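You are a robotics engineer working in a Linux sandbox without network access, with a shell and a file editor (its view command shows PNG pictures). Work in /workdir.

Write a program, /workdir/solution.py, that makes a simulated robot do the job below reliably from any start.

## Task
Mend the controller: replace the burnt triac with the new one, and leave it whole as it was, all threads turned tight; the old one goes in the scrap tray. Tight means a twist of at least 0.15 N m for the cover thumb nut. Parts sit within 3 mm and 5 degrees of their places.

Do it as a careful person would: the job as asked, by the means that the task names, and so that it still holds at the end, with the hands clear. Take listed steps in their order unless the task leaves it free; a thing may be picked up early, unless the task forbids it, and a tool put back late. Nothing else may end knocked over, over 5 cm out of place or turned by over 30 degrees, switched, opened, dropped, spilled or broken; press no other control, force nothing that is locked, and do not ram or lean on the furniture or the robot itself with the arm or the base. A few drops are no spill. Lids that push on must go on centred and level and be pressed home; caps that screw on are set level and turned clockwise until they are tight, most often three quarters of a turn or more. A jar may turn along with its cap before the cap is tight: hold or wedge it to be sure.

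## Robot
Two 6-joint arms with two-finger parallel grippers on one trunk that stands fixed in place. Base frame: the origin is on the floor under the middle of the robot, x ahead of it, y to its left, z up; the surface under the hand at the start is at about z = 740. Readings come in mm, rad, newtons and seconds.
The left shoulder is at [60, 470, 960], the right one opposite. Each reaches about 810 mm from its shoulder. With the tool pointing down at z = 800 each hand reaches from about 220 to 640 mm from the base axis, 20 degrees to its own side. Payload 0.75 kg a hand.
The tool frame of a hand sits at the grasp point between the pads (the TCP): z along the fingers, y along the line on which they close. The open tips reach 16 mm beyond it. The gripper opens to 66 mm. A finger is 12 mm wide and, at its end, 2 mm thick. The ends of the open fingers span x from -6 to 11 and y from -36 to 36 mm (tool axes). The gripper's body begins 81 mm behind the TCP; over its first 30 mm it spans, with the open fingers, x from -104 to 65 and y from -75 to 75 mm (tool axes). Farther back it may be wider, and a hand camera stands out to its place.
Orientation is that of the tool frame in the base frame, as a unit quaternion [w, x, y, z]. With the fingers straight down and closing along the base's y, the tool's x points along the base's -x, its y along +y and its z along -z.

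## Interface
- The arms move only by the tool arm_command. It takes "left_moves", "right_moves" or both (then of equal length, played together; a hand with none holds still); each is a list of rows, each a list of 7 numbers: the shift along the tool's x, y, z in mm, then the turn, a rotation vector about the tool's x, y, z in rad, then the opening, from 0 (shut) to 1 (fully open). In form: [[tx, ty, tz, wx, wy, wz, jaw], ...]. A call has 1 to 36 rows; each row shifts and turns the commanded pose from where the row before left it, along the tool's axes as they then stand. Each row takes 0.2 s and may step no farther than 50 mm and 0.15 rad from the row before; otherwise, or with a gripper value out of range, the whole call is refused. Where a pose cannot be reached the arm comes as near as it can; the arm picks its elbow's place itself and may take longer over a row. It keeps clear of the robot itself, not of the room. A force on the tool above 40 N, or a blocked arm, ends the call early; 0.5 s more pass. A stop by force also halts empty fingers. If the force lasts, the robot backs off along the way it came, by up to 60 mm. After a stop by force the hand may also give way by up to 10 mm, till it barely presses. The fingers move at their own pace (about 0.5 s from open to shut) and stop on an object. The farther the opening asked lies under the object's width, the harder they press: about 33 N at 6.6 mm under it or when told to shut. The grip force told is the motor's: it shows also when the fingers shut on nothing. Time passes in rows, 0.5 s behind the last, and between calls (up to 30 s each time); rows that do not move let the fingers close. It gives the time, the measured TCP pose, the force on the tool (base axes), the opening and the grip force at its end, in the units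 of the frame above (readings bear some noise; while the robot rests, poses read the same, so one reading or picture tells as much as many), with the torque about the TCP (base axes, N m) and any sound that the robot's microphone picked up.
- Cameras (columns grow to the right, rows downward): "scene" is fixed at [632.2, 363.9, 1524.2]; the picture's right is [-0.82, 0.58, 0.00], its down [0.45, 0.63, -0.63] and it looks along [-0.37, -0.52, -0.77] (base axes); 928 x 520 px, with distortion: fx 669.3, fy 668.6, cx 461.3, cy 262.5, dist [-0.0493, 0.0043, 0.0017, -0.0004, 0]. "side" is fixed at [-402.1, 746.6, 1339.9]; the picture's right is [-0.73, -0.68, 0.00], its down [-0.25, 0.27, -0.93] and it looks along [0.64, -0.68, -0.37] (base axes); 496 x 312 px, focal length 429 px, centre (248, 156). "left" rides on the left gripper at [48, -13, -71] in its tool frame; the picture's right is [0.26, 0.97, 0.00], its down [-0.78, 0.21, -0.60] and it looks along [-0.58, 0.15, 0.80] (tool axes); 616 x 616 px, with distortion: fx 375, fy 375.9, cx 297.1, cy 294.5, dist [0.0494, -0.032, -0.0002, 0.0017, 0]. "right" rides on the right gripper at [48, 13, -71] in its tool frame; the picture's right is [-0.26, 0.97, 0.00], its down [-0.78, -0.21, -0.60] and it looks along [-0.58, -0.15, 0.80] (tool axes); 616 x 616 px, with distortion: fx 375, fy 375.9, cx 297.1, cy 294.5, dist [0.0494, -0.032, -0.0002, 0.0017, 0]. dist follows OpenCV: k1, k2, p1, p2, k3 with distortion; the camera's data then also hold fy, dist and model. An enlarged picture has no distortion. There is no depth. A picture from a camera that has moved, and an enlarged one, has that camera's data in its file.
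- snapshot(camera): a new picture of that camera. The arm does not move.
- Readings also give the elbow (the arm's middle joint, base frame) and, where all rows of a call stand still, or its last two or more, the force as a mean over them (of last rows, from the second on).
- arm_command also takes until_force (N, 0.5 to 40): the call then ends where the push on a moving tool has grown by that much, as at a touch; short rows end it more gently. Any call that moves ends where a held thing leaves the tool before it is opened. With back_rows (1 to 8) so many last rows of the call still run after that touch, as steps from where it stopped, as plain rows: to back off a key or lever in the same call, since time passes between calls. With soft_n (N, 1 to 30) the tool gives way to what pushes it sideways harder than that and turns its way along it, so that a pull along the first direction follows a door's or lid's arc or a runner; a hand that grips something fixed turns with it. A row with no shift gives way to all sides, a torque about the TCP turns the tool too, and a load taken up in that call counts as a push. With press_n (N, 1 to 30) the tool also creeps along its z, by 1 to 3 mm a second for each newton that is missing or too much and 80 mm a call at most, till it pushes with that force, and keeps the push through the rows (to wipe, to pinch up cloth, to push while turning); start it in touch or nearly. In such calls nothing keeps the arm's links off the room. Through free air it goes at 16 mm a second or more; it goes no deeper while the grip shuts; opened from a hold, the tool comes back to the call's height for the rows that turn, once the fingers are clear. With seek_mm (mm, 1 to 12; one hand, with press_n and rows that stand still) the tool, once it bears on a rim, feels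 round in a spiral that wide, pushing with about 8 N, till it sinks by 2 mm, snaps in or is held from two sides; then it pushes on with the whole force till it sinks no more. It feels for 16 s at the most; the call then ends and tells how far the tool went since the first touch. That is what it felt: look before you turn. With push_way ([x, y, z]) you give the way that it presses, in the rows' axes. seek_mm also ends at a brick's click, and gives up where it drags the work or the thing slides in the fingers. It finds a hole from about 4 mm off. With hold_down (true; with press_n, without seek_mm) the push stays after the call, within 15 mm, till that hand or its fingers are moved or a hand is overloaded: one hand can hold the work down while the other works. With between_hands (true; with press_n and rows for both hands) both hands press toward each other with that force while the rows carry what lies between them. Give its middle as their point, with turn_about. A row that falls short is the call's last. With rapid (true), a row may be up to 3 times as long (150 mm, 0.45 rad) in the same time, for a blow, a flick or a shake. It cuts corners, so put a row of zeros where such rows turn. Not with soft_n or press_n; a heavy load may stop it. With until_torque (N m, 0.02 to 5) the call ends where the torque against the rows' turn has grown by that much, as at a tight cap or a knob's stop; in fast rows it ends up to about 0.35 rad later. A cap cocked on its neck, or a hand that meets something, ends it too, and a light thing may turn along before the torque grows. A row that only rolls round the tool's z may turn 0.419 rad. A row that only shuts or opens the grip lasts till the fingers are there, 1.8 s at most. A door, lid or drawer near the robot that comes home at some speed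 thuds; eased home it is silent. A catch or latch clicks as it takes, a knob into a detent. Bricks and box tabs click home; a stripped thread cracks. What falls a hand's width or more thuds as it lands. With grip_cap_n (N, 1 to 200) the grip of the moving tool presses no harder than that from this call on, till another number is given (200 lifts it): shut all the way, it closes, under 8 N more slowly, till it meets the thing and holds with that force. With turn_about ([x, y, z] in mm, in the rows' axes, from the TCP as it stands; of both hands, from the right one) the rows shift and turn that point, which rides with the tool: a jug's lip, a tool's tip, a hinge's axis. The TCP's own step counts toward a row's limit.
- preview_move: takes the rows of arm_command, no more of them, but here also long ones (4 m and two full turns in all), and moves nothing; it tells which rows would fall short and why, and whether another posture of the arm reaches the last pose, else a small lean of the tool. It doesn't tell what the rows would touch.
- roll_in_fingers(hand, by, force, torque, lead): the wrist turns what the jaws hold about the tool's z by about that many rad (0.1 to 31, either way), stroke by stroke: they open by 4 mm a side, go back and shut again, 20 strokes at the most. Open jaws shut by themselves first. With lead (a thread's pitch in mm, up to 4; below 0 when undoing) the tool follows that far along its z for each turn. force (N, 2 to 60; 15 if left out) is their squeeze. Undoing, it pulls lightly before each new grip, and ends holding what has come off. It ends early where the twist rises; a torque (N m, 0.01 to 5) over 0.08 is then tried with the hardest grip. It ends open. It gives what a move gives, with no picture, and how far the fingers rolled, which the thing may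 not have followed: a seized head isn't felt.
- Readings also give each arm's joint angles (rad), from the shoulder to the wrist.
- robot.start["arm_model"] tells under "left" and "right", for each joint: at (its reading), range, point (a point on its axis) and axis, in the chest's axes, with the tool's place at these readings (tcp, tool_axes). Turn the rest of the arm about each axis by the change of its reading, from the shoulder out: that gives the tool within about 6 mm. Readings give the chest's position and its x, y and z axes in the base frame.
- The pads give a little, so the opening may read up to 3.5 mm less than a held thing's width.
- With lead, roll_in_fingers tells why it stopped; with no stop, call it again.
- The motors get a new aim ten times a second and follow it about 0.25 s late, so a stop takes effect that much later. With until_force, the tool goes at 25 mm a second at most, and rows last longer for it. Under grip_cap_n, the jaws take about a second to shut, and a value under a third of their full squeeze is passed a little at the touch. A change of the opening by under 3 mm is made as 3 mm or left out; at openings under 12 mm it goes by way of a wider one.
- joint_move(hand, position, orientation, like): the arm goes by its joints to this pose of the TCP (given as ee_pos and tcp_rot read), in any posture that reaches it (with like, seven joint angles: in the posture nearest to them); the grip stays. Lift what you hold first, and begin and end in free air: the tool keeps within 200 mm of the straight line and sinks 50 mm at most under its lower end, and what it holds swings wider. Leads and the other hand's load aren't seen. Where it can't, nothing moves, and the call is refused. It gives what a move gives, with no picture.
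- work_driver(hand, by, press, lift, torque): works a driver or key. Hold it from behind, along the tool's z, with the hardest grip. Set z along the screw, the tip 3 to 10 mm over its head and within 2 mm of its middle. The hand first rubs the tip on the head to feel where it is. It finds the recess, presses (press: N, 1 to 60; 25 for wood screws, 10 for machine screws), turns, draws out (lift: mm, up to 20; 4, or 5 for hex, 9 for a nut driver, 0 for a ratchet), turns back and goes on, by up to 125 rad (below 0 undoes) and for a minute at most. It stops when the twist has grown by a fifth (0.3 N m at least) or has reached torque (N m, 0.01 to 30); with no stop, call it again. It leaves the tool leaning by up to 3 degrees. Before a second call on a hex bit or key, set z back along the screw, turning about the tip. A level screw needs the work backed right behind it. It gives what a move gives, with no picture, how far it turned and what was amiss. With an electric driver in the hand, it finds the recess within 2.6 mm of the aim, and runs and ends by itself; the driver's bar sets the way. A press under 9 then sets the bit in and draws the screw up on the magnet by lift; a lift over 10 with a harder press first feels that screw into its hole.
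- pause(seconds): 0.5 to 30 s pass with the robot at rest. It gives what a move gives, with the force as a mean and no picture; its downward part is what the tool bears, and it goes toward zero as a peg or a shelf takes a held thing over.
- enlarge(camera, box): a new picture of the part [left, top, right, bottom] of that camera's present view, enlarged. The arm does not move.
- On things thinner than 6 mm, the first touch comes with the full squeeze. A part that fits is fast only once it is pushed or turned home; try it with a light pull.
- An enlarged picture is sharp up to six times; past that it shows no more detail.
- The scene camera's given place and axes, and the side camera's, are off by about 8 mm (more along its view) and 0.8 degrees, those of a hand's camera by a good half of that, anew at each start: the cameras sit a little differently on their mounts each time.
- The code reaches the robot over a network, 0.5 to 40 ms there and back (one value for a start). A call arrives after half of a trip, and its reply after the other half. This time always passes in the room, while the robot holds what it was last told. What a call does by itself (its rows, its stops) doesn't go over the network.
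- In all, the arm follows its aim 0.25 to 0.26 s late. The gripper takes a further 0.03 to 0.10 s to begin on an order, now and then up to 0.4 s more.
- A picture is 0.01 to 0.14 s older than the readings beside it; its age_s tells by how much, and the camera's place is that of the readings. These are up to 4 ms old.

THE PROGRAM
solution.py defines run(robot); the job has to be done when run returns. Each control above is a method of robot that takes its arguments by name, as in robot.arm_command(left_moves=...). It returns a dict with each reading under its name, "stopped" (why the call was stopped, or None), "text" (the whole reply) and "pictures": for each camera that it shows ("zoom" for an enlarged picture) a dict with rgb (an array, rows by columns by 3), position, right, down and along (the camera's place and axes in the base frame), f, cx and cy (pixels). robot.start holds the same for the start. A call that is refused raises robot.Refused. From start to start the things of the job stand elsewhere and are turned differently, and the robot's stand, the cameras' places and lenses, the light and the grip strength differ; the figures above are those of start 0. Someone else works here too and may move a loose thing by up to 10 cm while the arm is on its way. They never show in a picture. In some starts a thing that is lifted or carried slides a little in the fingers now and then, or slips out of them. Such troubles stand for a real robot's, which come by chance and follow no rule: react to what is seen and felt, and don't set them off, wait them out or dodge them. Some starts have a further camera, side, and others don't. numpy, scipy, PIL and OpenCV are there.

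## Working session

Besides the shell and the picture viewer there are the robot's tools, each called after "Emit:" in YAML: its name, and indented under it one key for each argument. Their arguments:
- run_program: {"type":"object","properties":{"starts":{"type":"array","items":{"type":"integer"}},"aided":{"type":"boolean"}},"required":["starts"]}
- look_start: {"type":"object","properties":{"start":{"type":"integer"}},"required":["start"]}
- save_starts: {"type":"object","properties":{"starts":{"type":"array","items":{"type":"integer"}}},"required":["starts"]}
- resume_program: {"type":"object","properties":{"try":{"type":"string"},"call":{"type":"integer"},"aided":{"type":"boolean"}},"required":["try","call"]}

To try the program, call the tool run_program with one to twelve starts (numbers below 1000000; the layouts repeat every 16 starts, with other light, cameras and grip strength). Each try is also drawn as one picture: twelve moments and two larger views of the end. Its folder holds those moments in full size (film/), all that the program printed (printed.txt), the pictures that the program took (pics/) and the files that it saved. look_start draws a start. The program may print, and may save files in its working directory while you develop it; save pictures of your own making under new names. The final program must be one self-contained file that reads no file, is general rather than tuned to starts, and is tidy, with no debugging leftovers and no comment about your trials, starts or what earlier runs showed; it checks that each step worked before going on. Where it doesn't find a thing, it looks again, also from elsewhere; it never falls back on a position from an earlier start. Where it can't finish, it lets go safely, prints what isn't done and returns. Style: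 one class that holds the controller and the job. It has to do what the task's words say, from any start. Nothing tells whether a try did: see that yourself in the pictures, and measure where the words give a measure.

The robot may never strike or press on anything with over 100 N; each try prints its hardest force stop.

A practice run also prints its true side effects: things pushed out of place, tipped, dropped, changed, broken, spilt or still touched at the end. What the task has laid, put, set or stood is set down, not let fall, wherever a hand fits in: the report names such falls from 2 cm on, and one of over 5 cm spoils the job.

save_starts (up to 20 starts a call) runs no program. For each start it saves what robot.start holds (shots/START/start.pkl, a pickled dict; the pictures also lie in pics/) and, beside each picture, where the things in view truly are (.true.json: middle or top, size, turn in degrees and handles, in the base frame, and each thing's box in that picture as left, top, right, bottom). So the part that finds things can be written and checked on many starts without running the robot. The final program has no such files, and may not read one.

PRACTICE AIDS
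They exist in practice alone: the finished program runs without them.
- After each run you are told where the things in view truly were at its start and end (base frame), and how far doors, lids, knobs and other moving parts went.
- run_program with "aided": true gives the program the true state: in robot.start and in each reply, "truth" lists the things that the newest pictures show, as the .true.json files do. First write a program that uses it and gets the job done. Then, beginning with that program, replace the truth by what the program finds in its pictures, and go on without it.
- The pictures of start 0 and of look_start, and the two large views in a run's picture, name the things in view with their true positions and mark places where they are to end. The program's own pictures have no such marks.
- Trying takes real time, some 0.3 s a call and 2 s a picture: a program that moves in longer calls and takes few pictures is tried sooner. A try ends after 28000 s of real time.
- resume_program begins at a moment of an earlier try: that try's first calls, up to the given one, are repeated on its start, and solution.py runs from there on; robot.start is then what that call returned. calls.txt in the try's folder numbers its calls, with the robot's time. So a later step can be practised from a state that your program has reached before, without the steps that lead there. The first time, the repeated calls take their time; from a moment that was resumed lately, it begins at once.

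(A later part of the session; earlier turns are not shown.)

View /workdir/view/sc0.png

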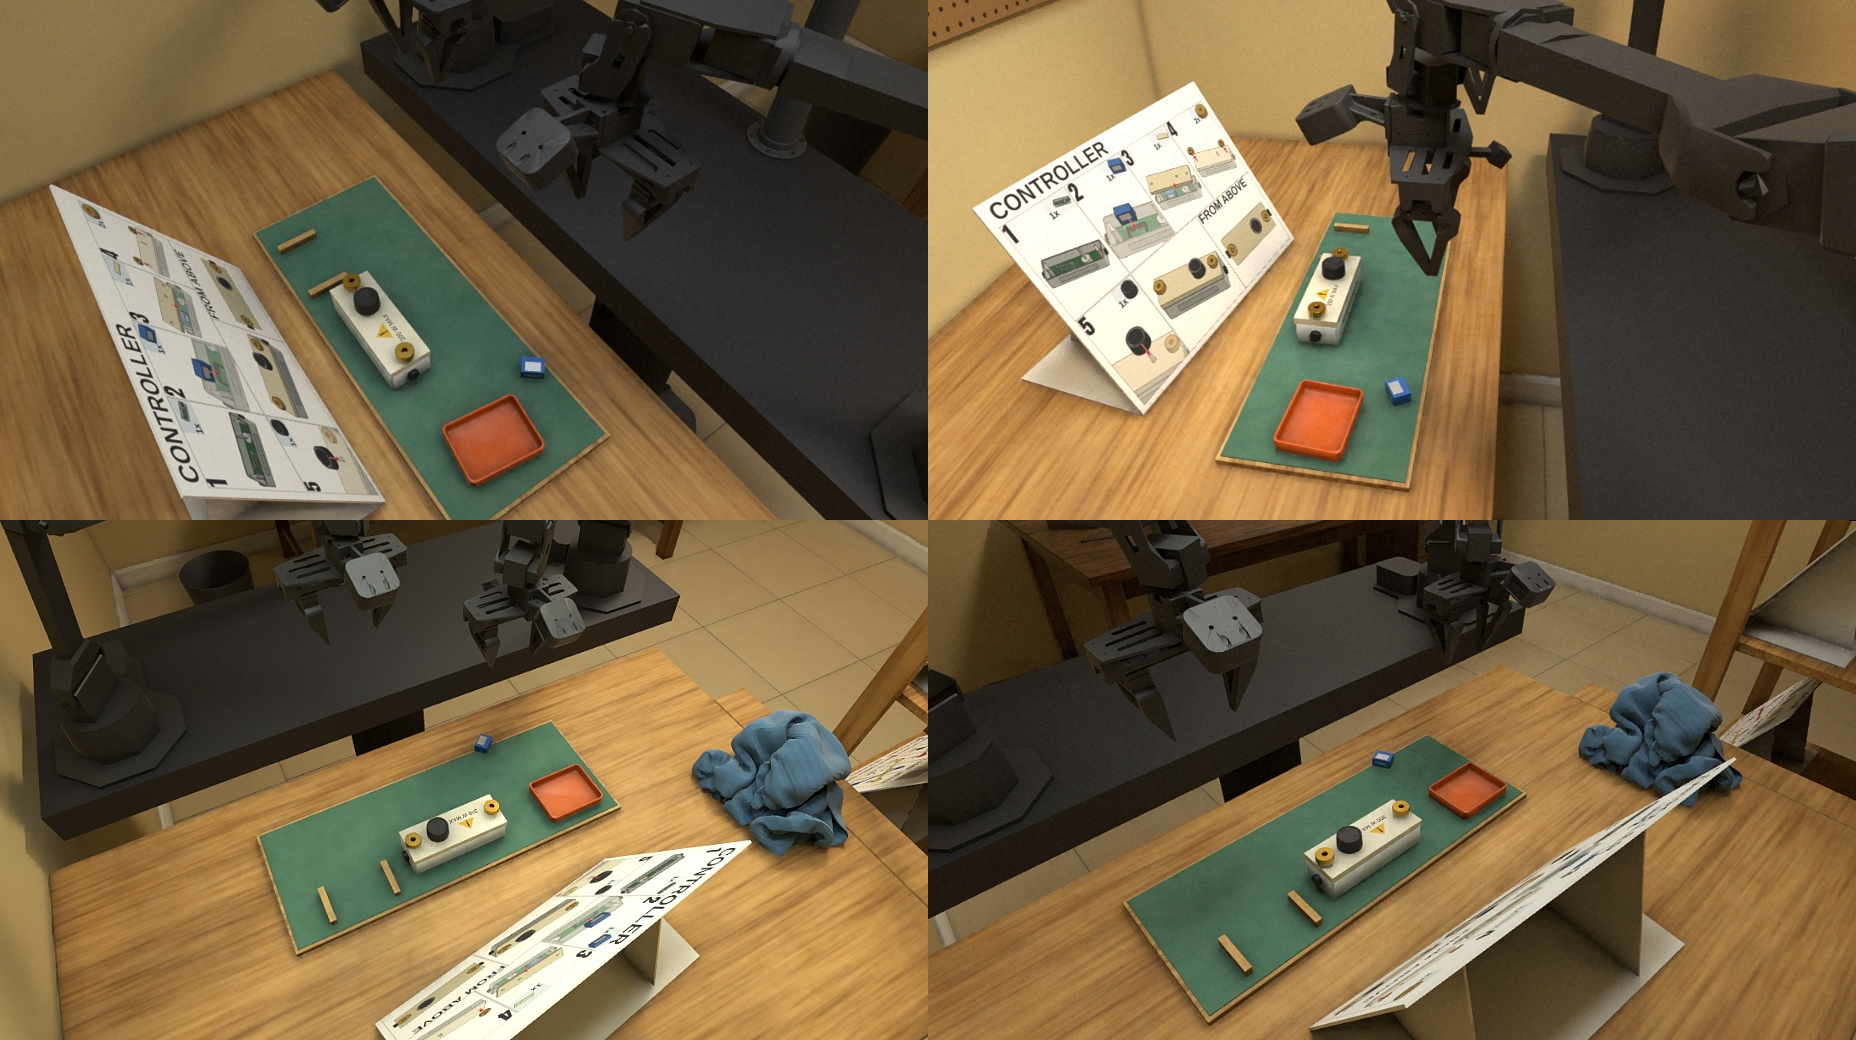

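View /workdir/view/sc1.png

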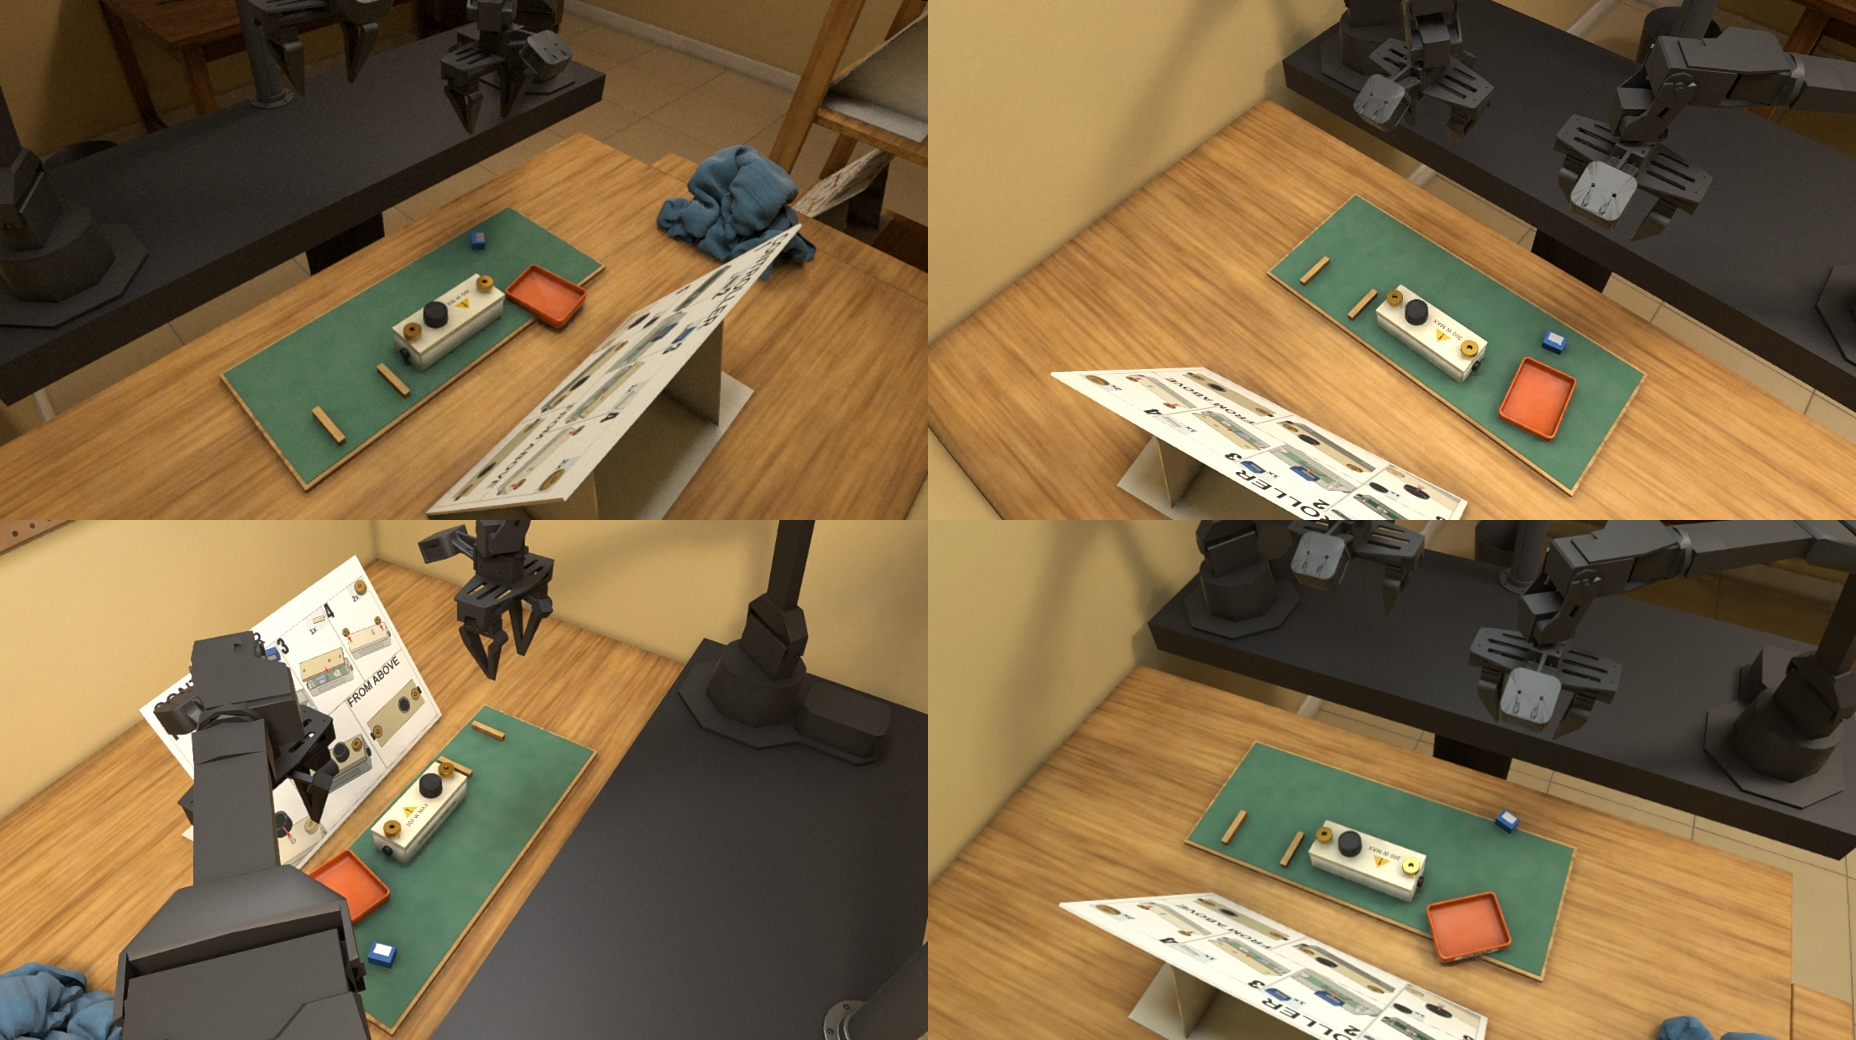

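View /workdir/view/sc2.png

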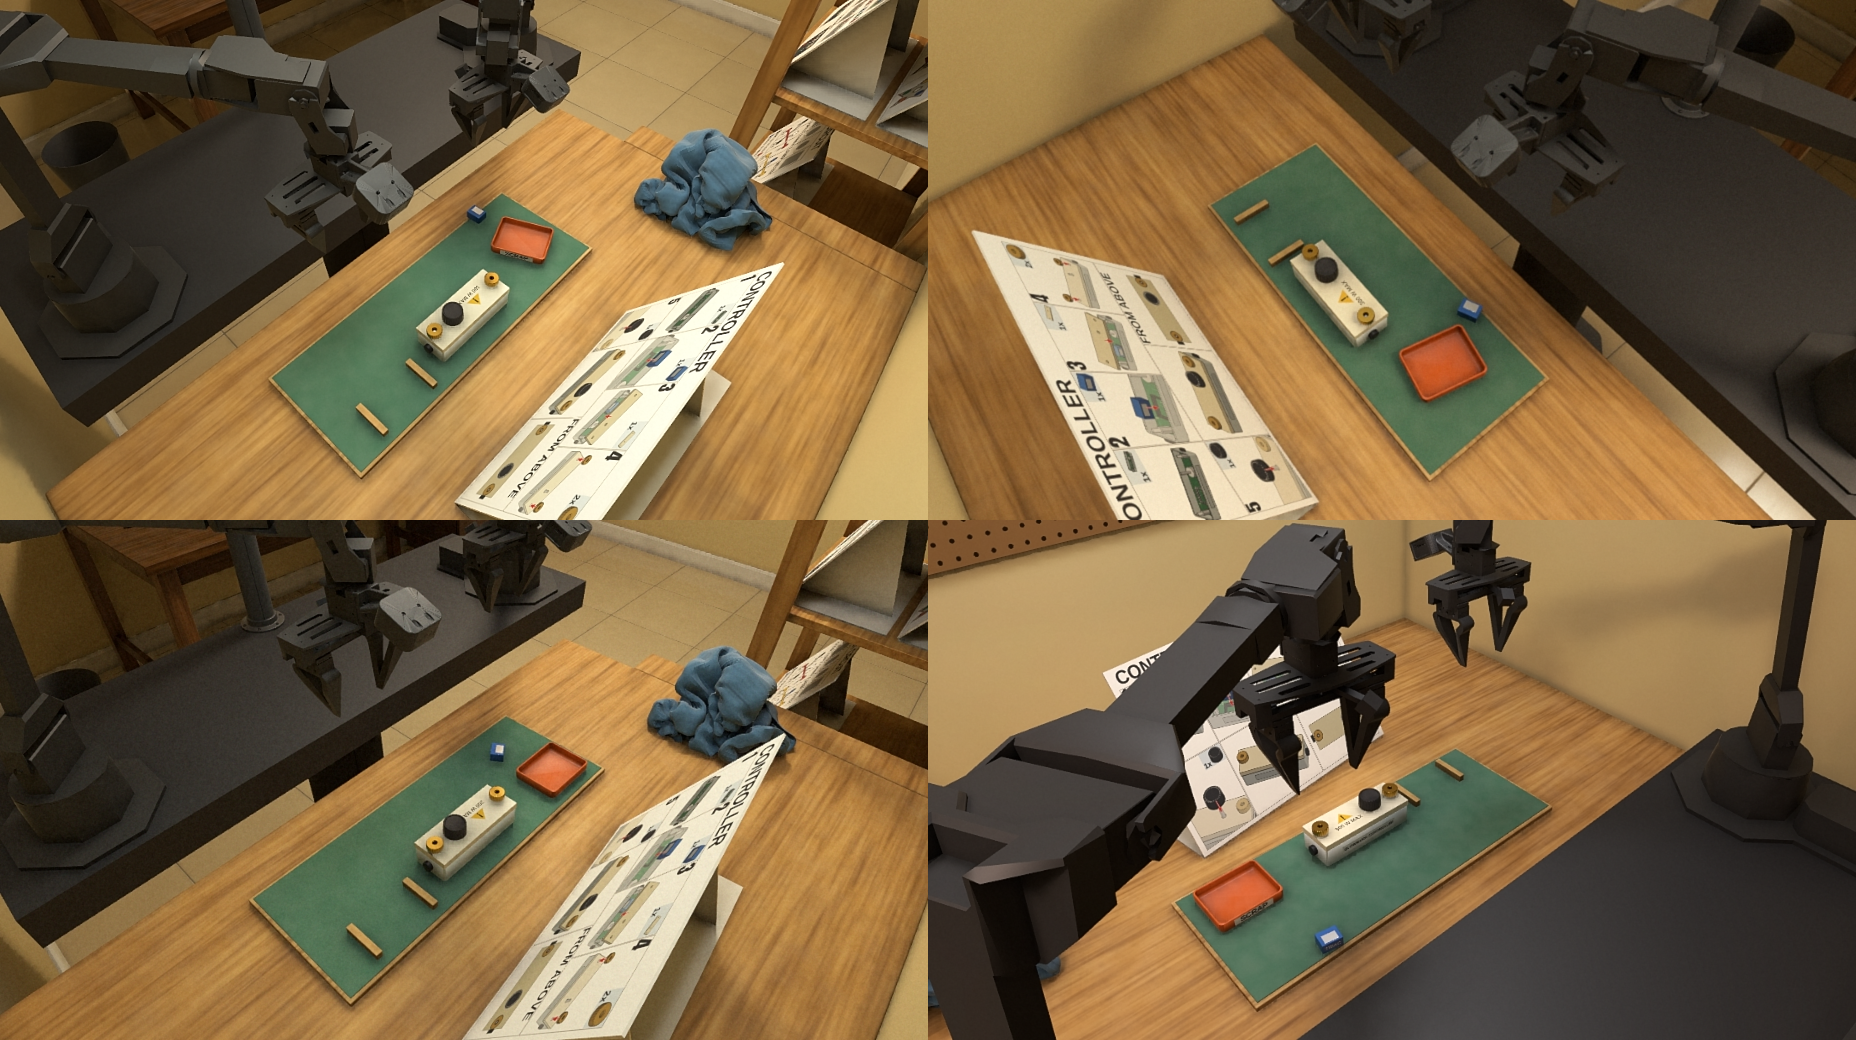

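View /workdir/view/sc3.png

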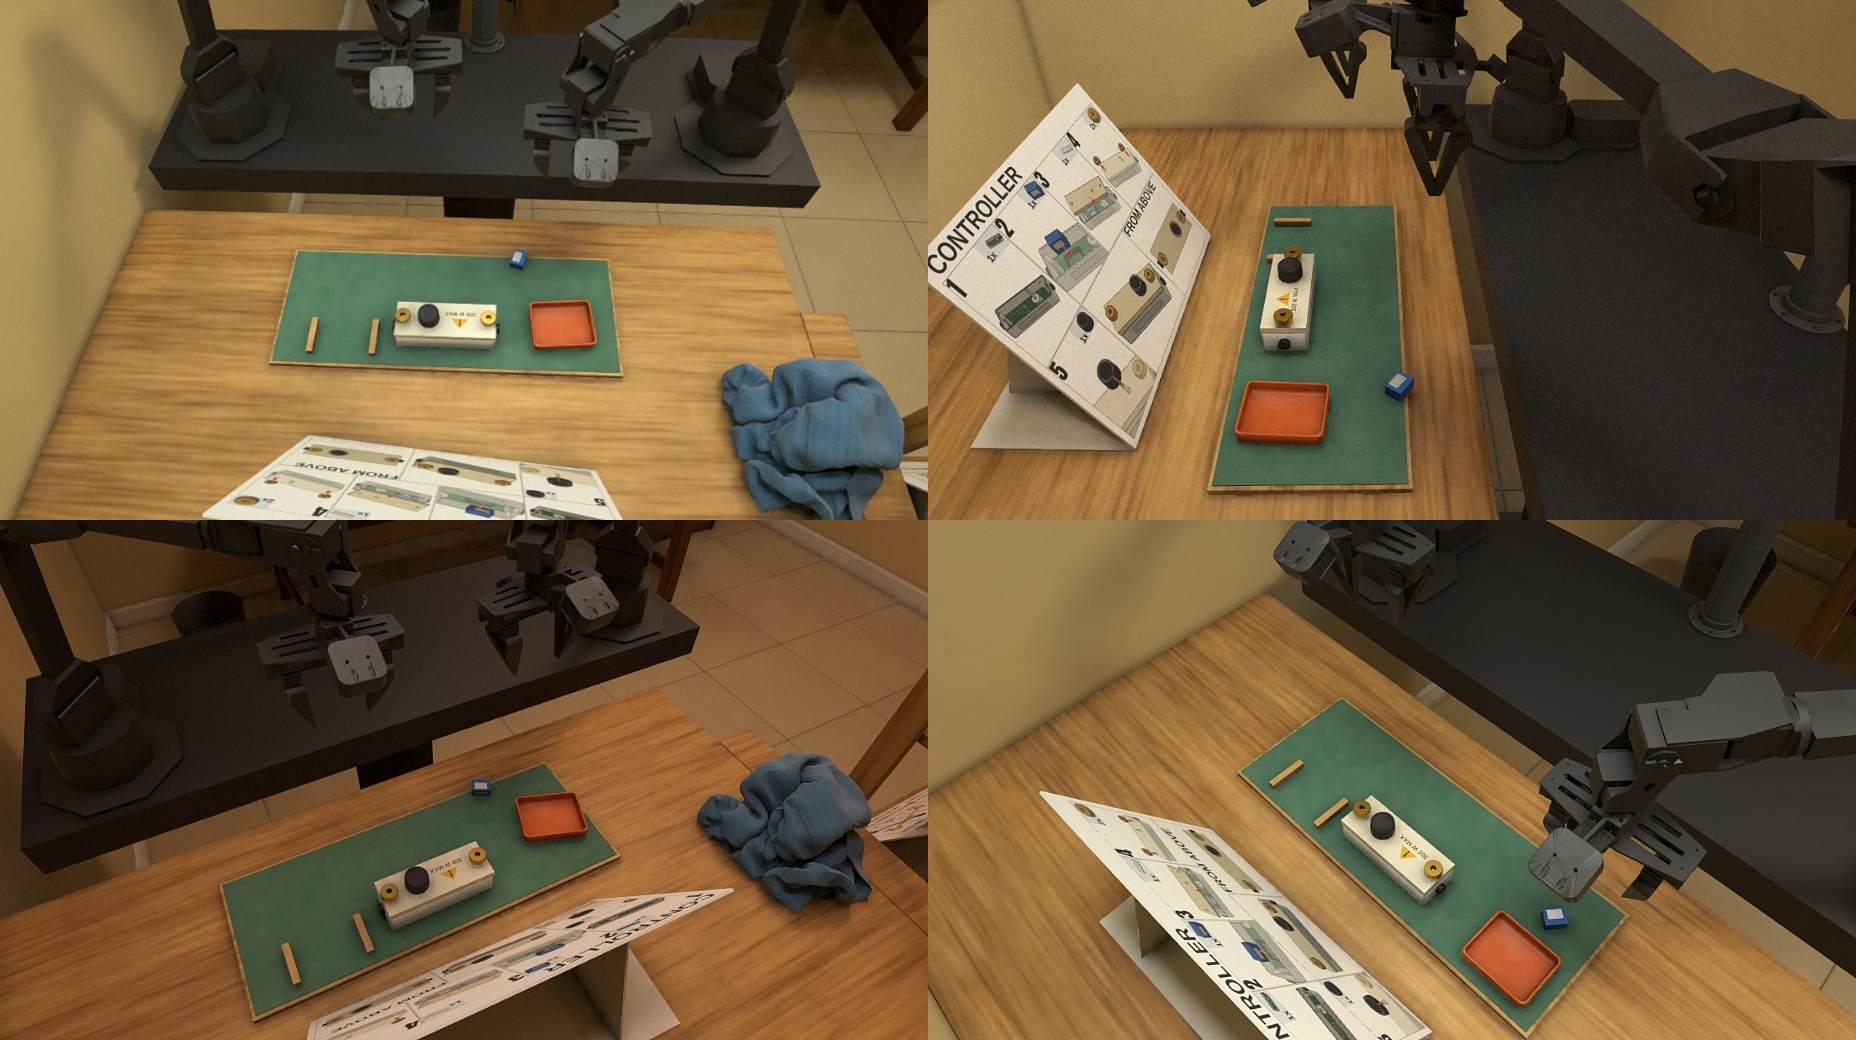

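```bash
cd /workdir; cat > solution.py <<'EOF'
import numpy as np
def run(robot):
    r=robot.enlarge(camera='scene',box=[40,80,380,420]); print(r['text']); print({k:v for k,v in r['pictures']['zoom'].items() if k!='rgb'}, r['pictures']['zoom']['rgb'].shape)
    robot.enlarge(camera='scene',box=[100,200,230,300])
    robot.enlarge(camera='scene',box=[160,170,290,270])
    robot.enlarge(camera='scene',box=[140,300,300,400])
    robot.enlarge(camera='scene',box=[350,240,470,350])
    robot.enlarge(camera='scene',box=[440,360,500,420])
    r=robot.snapshot(camera='left'); print(r.keys(), r['text'])
    r=robot.arm_command(right_moves=[[0,0,5,0,0,0,1]]*4); print(r.keys(), r['text'], r['pictures'].keys())
EOF
```

```text
(no output)
```

Emit:
run_program:
  starts: [1]

```text
start 1: the program ran to its end; ended at 2 s after 8 calls; force stops 0; side effects: none; picture: runs/002_start1/film.png
truly, at the start (base frame, mm): cream cover middle [494.0, -97.0, 790.0], turned -90.0 degrees; triac middle [372.0, 55.0, 759.0], turned 121.0 degrees; cover thumb nut middle [494.0, -31.0, 801.0], turned -90.0 degrees; cover thumb nut middle [494.0, -163.0, 801.0], turned -90.0 degrees; black controller knob middle [494.0, -123.0, 807.0], turned -90.0 degrees; scrap tray top [454.0, 115.0, 755.0], turned 86.0 degrees; scrap tray middle [454.0, 115.0, 760.0], turned 86.0 degrees; green project board middle [449.0, -97.0, 751.0], turned -90.0 degrees; controller housing middle [494.0, -97.0, 781.0], turned -90.0 degrees
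truly, at the end (base frame, mm): cream cover middle [494.0, -97.0, 790.0], turned -90.0 degrees; triac middle [372.0, 55.0, 759.0], turned 121.0 degrees; cover thumb nut middle [494.0, -31.0, 801.0], turned -90.0 degrees; cover thumb nut middle [494.0, -163.0, 801.0], turned -90.0 degrees; black controller knob middle [494.0, -123.0, 807.0], turned -90.0 degrees; scrap tray top [454.0, 115.0, 755.0], turned 86.0 degrees; scrap tray middle [454.0, 115.0, 760.0], turned 86.0 degrees; green project board middle [449.0, -97.0, 751.0], turned -90.0 degrees; controller housing middle [494.0, -97.0, 781.0], turned -90.0 degrees
1.49 times; it has an f, cx and cy of its own
{'position': array([ 284.9,  619.9, 1338. ]), 'right': array([-0.9875, -0.1578,  0.    ]), 'down': array([-0.0881,  0.5512, -0.8297]), 'along': array([ 0.1309, -0.8193, -0.5582]), 'f': 959.0, 'cx': 733.1, 'cy': 279.4, 'age_s': 0.03} (518, 928, 3)
dict_keys(['stopped', 'text', 'taken', 'pictures']) taken
dict_keys(['stopped', 'text', 'time_s', 'left_ee_pos', 'left_tcp_rot', 'left_contact_force', 'left_moment', 'left_grip_width', 'left_grip_force', 'left_joint angles', 'left_elbow', 'right_ee_pos', 'right_tcp_rot', 'right_contact_force', 'right_moment', 'right_grip_width', 'right_grip_force', 'right_joint angles', 'right_elbow', "right joints allow a turn about the tool's z of", 'chest position', 'chest axes', 'pictures']) time_s: 1.6
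left_ee_pos: [334.3, 115.0, 1017.8]
left_tcp_rot: [-0.009, 0.001, 1.0, 0.011]
left_contact_force: [-1.4, 1.7, -1.1]
left_moment: [0.05, -0.05, -0.02]
left_grip_width: 66.1
left_grip_force: 0.0
left_joint angles: [0.913, 0.333, 0.0, 1.258, 0.0, 1.578, 0.911]
left_elbow: [154.9, 348.0, 1223.9]
right_ee_pos: [311.7, -168.4, 1042.5]
right_tcp_rot: [-0.004, -0.002, 1.0, -0.005]
right_contact_force: [0.8, 1.5, 1.4]
right_moment: [-0.02, 0.01, 0.0]
right_grip_width: 66.1
right_grip_force: 0.1
right_joint angles: [0.874, 0.12, 0.0, 1.478, 0.002, 1.555, 0.869]
right_elbow: [121.2, -397.0, 1250.9]
right joints allow a turn about the tool's z of: [2.094, -3.84]
chest position: [-0.0, 0.0, 960.3]
chest axes: [[1.0, 0.0, 0.0], [0.0, 1.0, 0.0], [0.0, 0.0, 1.0]] dict_keys([])
```

```bash
cd /workdir; ls -R runs/002_start1; cat runs/002_start1/calls.txt; cat runs/002_start1/printed.txt | head -8
```

```text
runs/002_start1:
calls.txt
film
film.png
pics
printed.txt
solution.py

runs/002_start1/film:
00_0s.png
01_0s.png
02_0s.png
03_0s.png
04_0s.png
05_0s.png
06_2s.png
07_2s.png
08_2s.png
09_2s.png
10_2s.png
11_2s.png

runs/002_start1/pics:
000_left.json
000_left.png
000_right.json
000_right.png
000_scene.json
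000_scene.png
000_side.json
000_side.png
001_zoom.json
001_zoom.png
002_zoom.json
002_zoom.png
003_zoom.json
003_zoom.png
004_zoom.json
004_zoom.png
005_zoom.json
005_zoom.png
006_zoom.json
006_zoom.png
007_left.json
007_left.png
1 0.1 s enlarge
2 0.1 s enlarge
3 0.1 s enlarge
4 0.2 s enlarge
5 0.2 s enlarge
6 0.3 s enlarge
7 0.3 s snapshot
8 1.6 s arm_command
1.49 times; it has an f, cx and cy of its own
{'position': array([ 284.9,  619.9, 1338. ]), 'right': array([-0.9875, -0.1578,  0.    ]), 'down': array([-0.0881,  0.5512, -0.8297]), 'along': array([ 0.1309, -0.8193, -0.5582]), 'f': 959.0, 'cx': 733.1, 'cy': 279.4, 'age_s': 0.03} (518, 928, 3)
dict_keys(['stopped', 'text', 'taken', 'pictures']) taken
dict_keys(['stopped', 'text', 'time_s', 'left_ee_pos', 'left_tcp_rot', 'left_contact_force', 'left_moment', 'left_grip_width', 'left_grip_force', 'left_joint angles', 'left_elbow', 'right_ee_pos', 'right_tcp_rot', 'right_contact_force', 'right_moment', 'right_grip_width', 'right_grip_force', 'right_joint angles', 'right_elbow', "right joints allow a turn about the tool's z of", 'chest position', 'chest axes', 'pictures']) time_s: 1.6
left_ee_pos: [334.3, 115.0, 1017.8]
left_tcp_rot: [-0.009, 0.001, 1.0, 0.011]
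left_contact_force: [-1.4, 1.7, -1.1]
left_moment: [0.05, -0.05, -0.02]
```

```bash
cd /workdir; cat > mont.py <<'EOF'
import sys,cv2,numpy as np
# usage: mont.py out cols height files...
out,cols,h=sys.argv[1],int(sys.argv[2]),int(sys.argv[3])
ims=[cv2.imread(f) for f in sys.argv[4:]]
ims=[cv2.resize(i,(int(i.shape[1]*h/i.shape[0]),h),interpolation=cv2.INTER_AREA) for i in ims]
w=max(i.shape[1] for i in ims)
o=[]
for i,f in zip(ims,sys.argv[4:]):
    i=np.ascontiguousarray(np.pad(i,((0,0),(0,w-i.shape[1]),(0,0))))
    cv2.putText(i,f.split('/')[-1][:-4],(3,12),0,0.42,(0,255,255),1); o.append(i)
while len(o)%cols: o.append(o[0]*0)
cv2.imwrite(out,np.vstack([np.hstack(o[k:k+cols]) for k in range(0,len(o),cols)]))
EOF
python3 mont.py view/a.png 2 440 runs/002_start1/pics/00[2-6]_zoom.png runs/002_start1/pics/001_zoom.png
```

```text
(no output)
```

View /workdir/view/a.png

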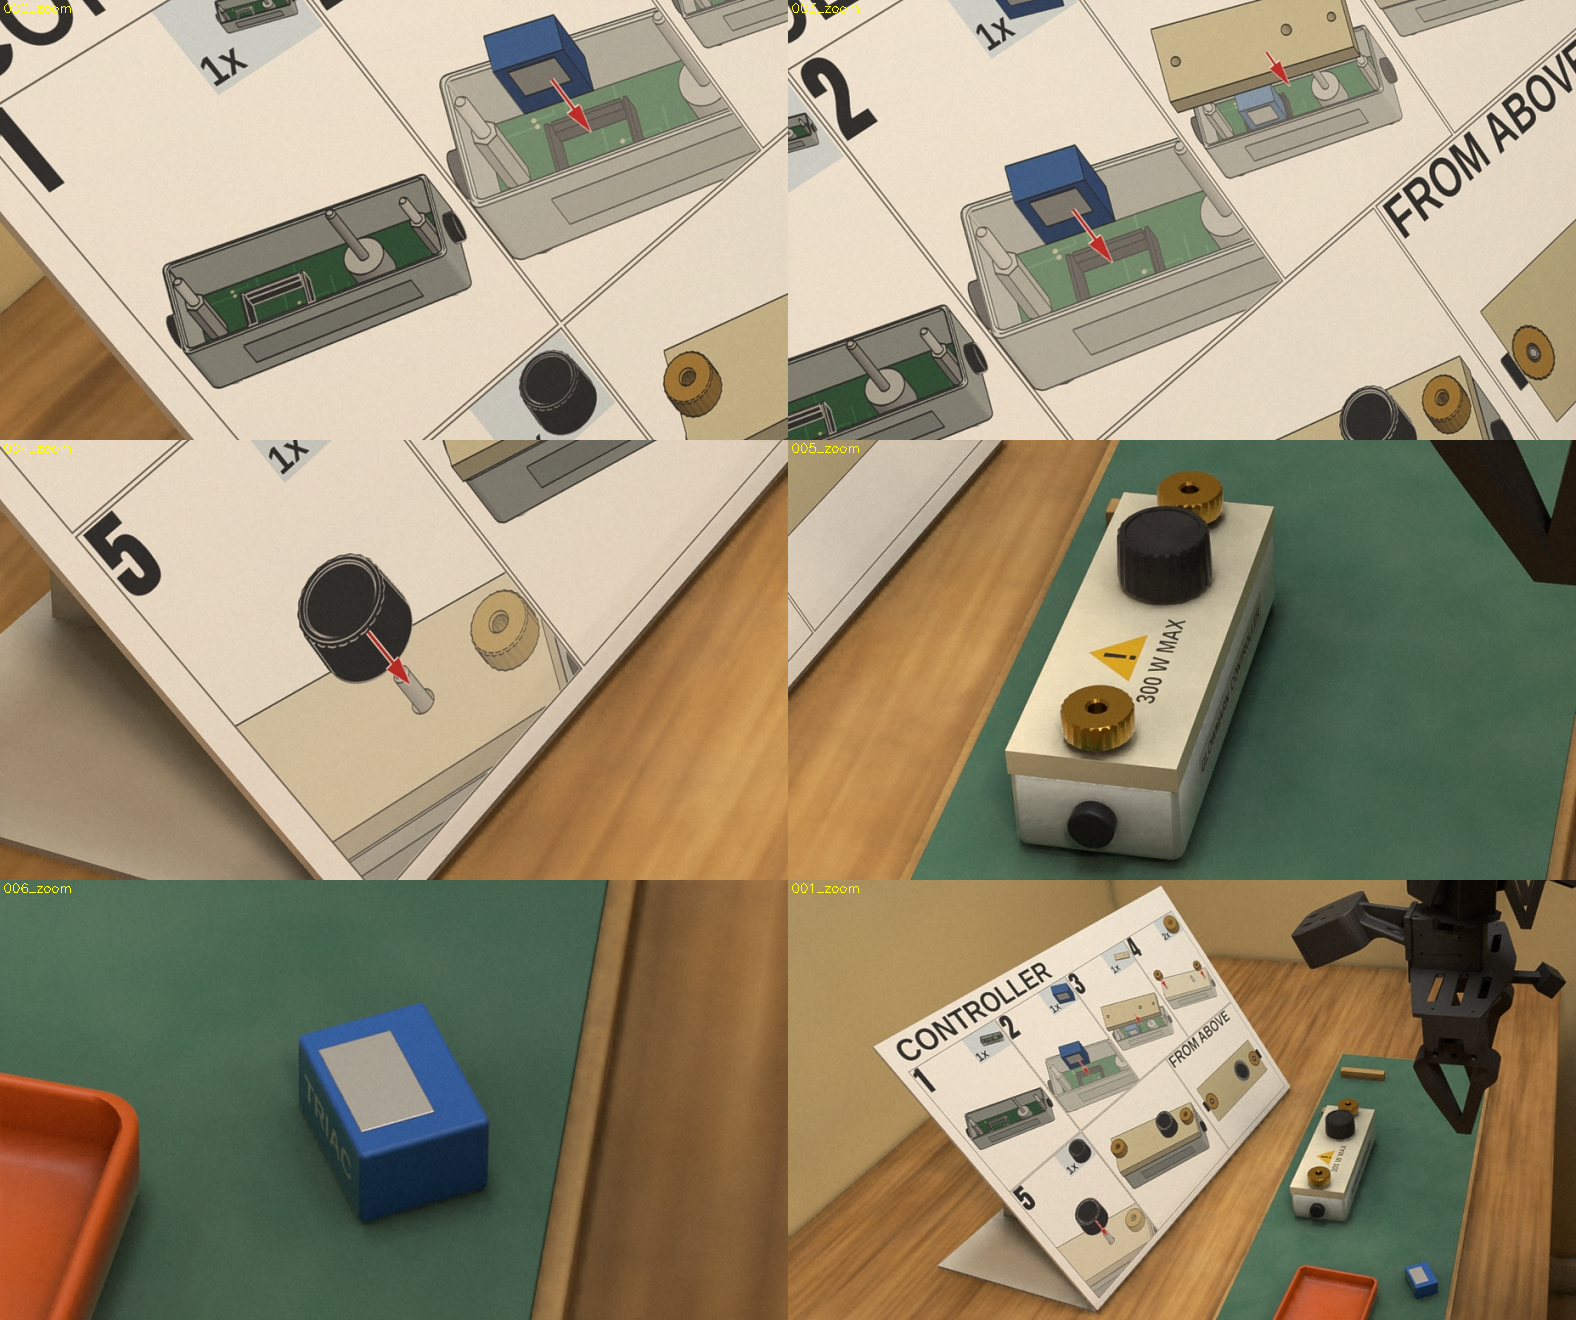

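```bash
cd /workdir
cat > lib0.py <<'EOF'
import numpy as np, pickle
from scipy.spatial.transform import Rotation as Rot
np.set_printoptions(precision=2,suppress=True,linewidth=160)
def q2R(q): return Rot.from_quat([q[1],q[2],q[3],q[0]]).as_matrix()
DOWN=np.diag([-1.,1,-1])
def Rz(a): return Rot.from_rotvec([0,0,a]).as_matrix()
class Ex:
    def __init__(s,robot):
        s.r=robot; s.last=robot.start; s.log=[]
        s.cmd={h:s.pose(h) for h in('left','right')}; s.jaw={h:min(1,s.last[h+'_grip_width']/66) for h in('left','right')}
    def pose(s,h): return np.array(s.last[h+'_ee_pos']),q2R(s.last[h+'_tcp_rot'])
    def keep(s,tag,r):
        d={k:v for k,v in r.items() if k!='pictures'}
        d['pics']={c:{k:v for k,v in p.items() if k!='rgb'} for c,p in r.get('pictures',{}).items()}
        d['cmd']=dict(s.cmd); d['tag']=tag
        s.log.append(d)
        if 'left_ee_pos' in r: s.last=r
        return r
    def go(s,h,p,R=None,jaw=None,step=25,astep=0.12,still=0,quiet=False,**kw):
        p0,R0=s.cmd[h]; p=np.array(p,float); R=R0 if R is None else R
        if jaw is not None: s.jaw[h]=jaw
        w=Rot.from_matrix(R0.T@R).as_rotvec(); n=int(max(1,np.ceil(np.linalg.norm(p-p0)/step),np.ceil(np.linalg.norm(w)/astep)))
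        rows=[];Rk=R0
        for i in range(n):
            rows.append([*(Rk.T@(p-p0)/n),*(w/n),s.jaw[h]]); Rk=Rk@Rot.from_rotvec(w/n).as_matrix()
        rows+=[[0]*6+[s.jaw[h]]]*still
        s.cmd[h]=(p,R)
        for k in range(0,len(rows),36):
            r=s.keep('go',s.r.arm_command(**{h+'_moves':[list(map(float,x)) for x in rows[k:k+36]]},**kw))
        if not quiet: s.show(h,r)
        return r
    def show(s,h,r):
        p,R=s.cmd[h];pm,Rm=s.pose(h)
        print(h[0],'t',r['time_s'],'cmd',p,'err',pm-p,'rot',np.degrees(Rot.from_matrix(Rm@R.T).as_rotvec()),'F',r[h+'_contact_force'],'M',r[h+'_moment'],'g',r[h+'_grip_width'],r[h+'_grip_force'],r['stopped'] or '')
    def snap(s,h): return s.keep('snap',s.r.snapshot(camera=h))
    def zoom(s,h,box): return s.keep('zoom',s.r.enlarge(camera=h,box=box))
    def save(s): pickle.dump(s.log,open('log.pkl','wb'))
EOF
cat > e1.py <<'EOF'
def run(robot):
    e=Ex(robot); h='right'
    for p in [(400,-120,950),(444,-123,900),(444,-123,860),(444,-123,840),(444,-163,840),(444,-31,840)]:
        e.go(h,p,DOWN); e.snap(h)
    for k in range(3): e.go(h,p)
    p=np.array(p,float)
    for ax in range(3):
        for d in [1]*6+[-1]*12+[1]*6:
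            p[ax]+=d; e.go(h,p)
    e.go(h,(444,-123,860),jaw=0.5); e.snap(h)
    e.go(h,(444,-123,860),jaw=0.); e.snap(h)
    print(e.last['text'])
    e.save()
EOF
cat lib0.py e1.py > solution.py
```

```text
(no output)
```

Emit:
run_program:
  starts: [0]

```text
start 0: the program ran to its end; ended at 64 s after 91 calls; force stops 0; side effects: none; picture: runs/003_start0/film.png
truly, at the start (base frame, mm): cream cover middle [444.0, -97.0, 790.0], turned -90.0 degrees; triac middle [312.0, 59.0, 759.0], turned 140.0 degrees; cover thumb nut middle [444.0, -31.0, 801.0], turned -90.0 degrees; cover thumb nut middle [444.0, -163.0, 801.0], turned -90.0 degrees; black controller knob middle [444.0, -123.0, 807.0], turned -90.0 degrees; scrap tray top [412.0, 108.0, 755.0], turned -8.0 degrees; scrap tray middle [412.0, 108.0, 760.0], turned -8.0 degrees; controller housing middle [444.0, -97.0, 781.0], turned -90.0 degrees; green project board middle [399.0, -97.0, 751.0], turned -90.0 degrees; controller leaflet middle [648.0, -118.0, 873.0], turned -90.0 degrees
truly, at the end (base frame, mm): cream cover middle [444.0, -98.0, 790.0], turned -90.0 degrees; triac middle [312.0, 59.0, 759.0], turned 140.0 degrees; cover thumb nut middle [444.0, -32.0, 801.0], turned -90.0 degrees; cover thumb nut middle [444.0, -164.0, 801.0], turned -90.0 degrees; black controller knob middle [444.0, -124.0, 807.0], turned -90.0 degrees; scrap tray top [412.0, 108.0, 755.0], turned -8.0 degrees; controller housing middle [444.0, -98.0, 781.0], turned -90.0 degrees; green project board middle [399.0, -97.0, 751.0], turned -90.0 degrees; controller leaflet middle [648.0, -118.0, 873.0], turned -90.0 degrees; scrap tray middle [412.0, 108.0, 760.0], turned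 -8.0 degrees
 g 65.9 0.0 
r t 54.8 cmd [444. -31. 838.] err [2.6 1.  2.6] rot [0.11 0.   0.  ] F [-0.5, -0.5, 0.7] M [0.0, 0.02, -0.01] g 65.9 0.0 
r t 55.5 cmd [444. -31. 837.] err [2.8 1.3 3.4] rot [0.23 0.   0.  ] F [0.4, 0.2, 1.1] M [-0.01, 0.03, 0.0] g 65.9 0.0 
r t 56.2 cmd [444. -31. 836.] err [3.  1.7 4. ] rot [ 0.23 -0.11  0.  ] F [0.2, 0.0, 1.2] M [-0.04, 0.04, 0.01] g 65.9 0.0 
r t 56.9 cmd [444. -31. 835.] err [2.3 1.  1.8] rot [0.11 0.   0.  ] F [1.9, 1.3, 1.2] M [-0.06, 0.06, 0.01] g 65.9 0.0 
r t 57.8 cmd [444. -31. 834.] err [2.2 0.8 2.3] rot [0.   0.11 0.  ] F [-1.2, -2.0, 0.7] M [0.05, -0.01, 0.06] g 65.9 0.1 
r t 58.5 cmd [444. -31. 835.] err [ 1.8  0.7 -0.2] rot [-0.11  0.23  0.  ] F [1.2, 0.6, -0.1] M [-0.02, 0.02, 0.01] g 65.9 0.1 
r t 59.2 cmd [444. -31. 836.] err [ 1.7  0.7 -1.3] rot [-0.11  0.23  0.  ] F [-0.6, -0.7, 1.3] M [0.0, -0.01, 0.0] g 65.9 0.0 
r t 59.9 cmd [444. -31. 837.] err [ 1.1  0.  -2.2] rot [-0.34  0.34  0.  ] F [-2.3, -1.3, -0.7] M [0.01, -0.03, -0.01] g 65.9 0.0 
r t 60.6 cmd [444. -31. 838.] err [ 0.8 -0.3 -3.2] rot [-0.46  0.46  0.  ] F [-2.1, -2.6, 0.2] M [0.03, -0.03, 0.02] g 65.9 0.0 
r t 61.4 cmd [444. -31. 839.] err [ 0.8 -0.3 -4.1] rot [-0.46  0.46  0.  ] F [-1.8, -3.3, 0.1] M [0.02, -0.03, -0.01] g 65.9 0.1 
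r t 62.1 cmd [444. -31. 840.] err [ 0.8 -0.3 -5.1] rot [-0.46  0.46  0.  ] F [-0.3, 0.2, -0.1] M [0.0, -0.01, -0.01] g 65.9 0.1 
r t 63.4 cmd [ 444. -123.  860.] err [-2.2  1.8 -8.4] rot [-0.57  0.57 -0.23] F [3.4, 4.4, -1.0] M [-0.02, 0.02, -0.07] g 33.1 0.1 
r t 64.4 cmd [ 444. -123.  860.] err [-2.7  1.3 -8.7] rot [-0.57  0.69 -0.23] F [3.2, 3.7, -1.4] M [0.03, -0.02, 0.0] g 0.0 26.0 
time_s: 64.4
left_ee_pos: [276.2, 87.9, 1055.5]
left_tcp_rot: [-0.007, 0.001, 1.0, 0.012]
left_contact_force: [0.1, 0.1, 0.4]
left_mean force: [0.17, 0.05, -0.13]
left_moment: [-0.04, 0.01, 0.01]
left_grip_width: 65.9
left_grip_force: 0.0
left_joint angles: [1.056, 0.3, 0.0, 1.182, 0.002, 1.688, 1.052]
left_elbow: [132.0, 342.9, 1228.9]
right_ee_pos: [441.3, -121.7, 851.3]
right_tcp_rot: [-0.006, 0.002, 1.0, -0.005]
right_contact_force: [3.2, 3.7, -1.4]
right_mean force: [3.44, 3.42, -1.06]
right_moment: [0.03, -0.02, 0.0]
right_grip_width: 0.0
right_grip_force: 26.0
right_joint angles: [0.74, 0.693, 0.0, 1.223, 0.0, 1.241, 0.742]
right_elbow: [235.0, -310.1, 1153.0]
right joints allow a turn about the tool's z of: [2.269, -3.665]
chest position: [-0.1, -0.2, 959.8]
chest axes: [[1.0, 0.0, 0.0], [0.0, 1.0, 0.0], [0.0, 0.0, 1.0]]
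```

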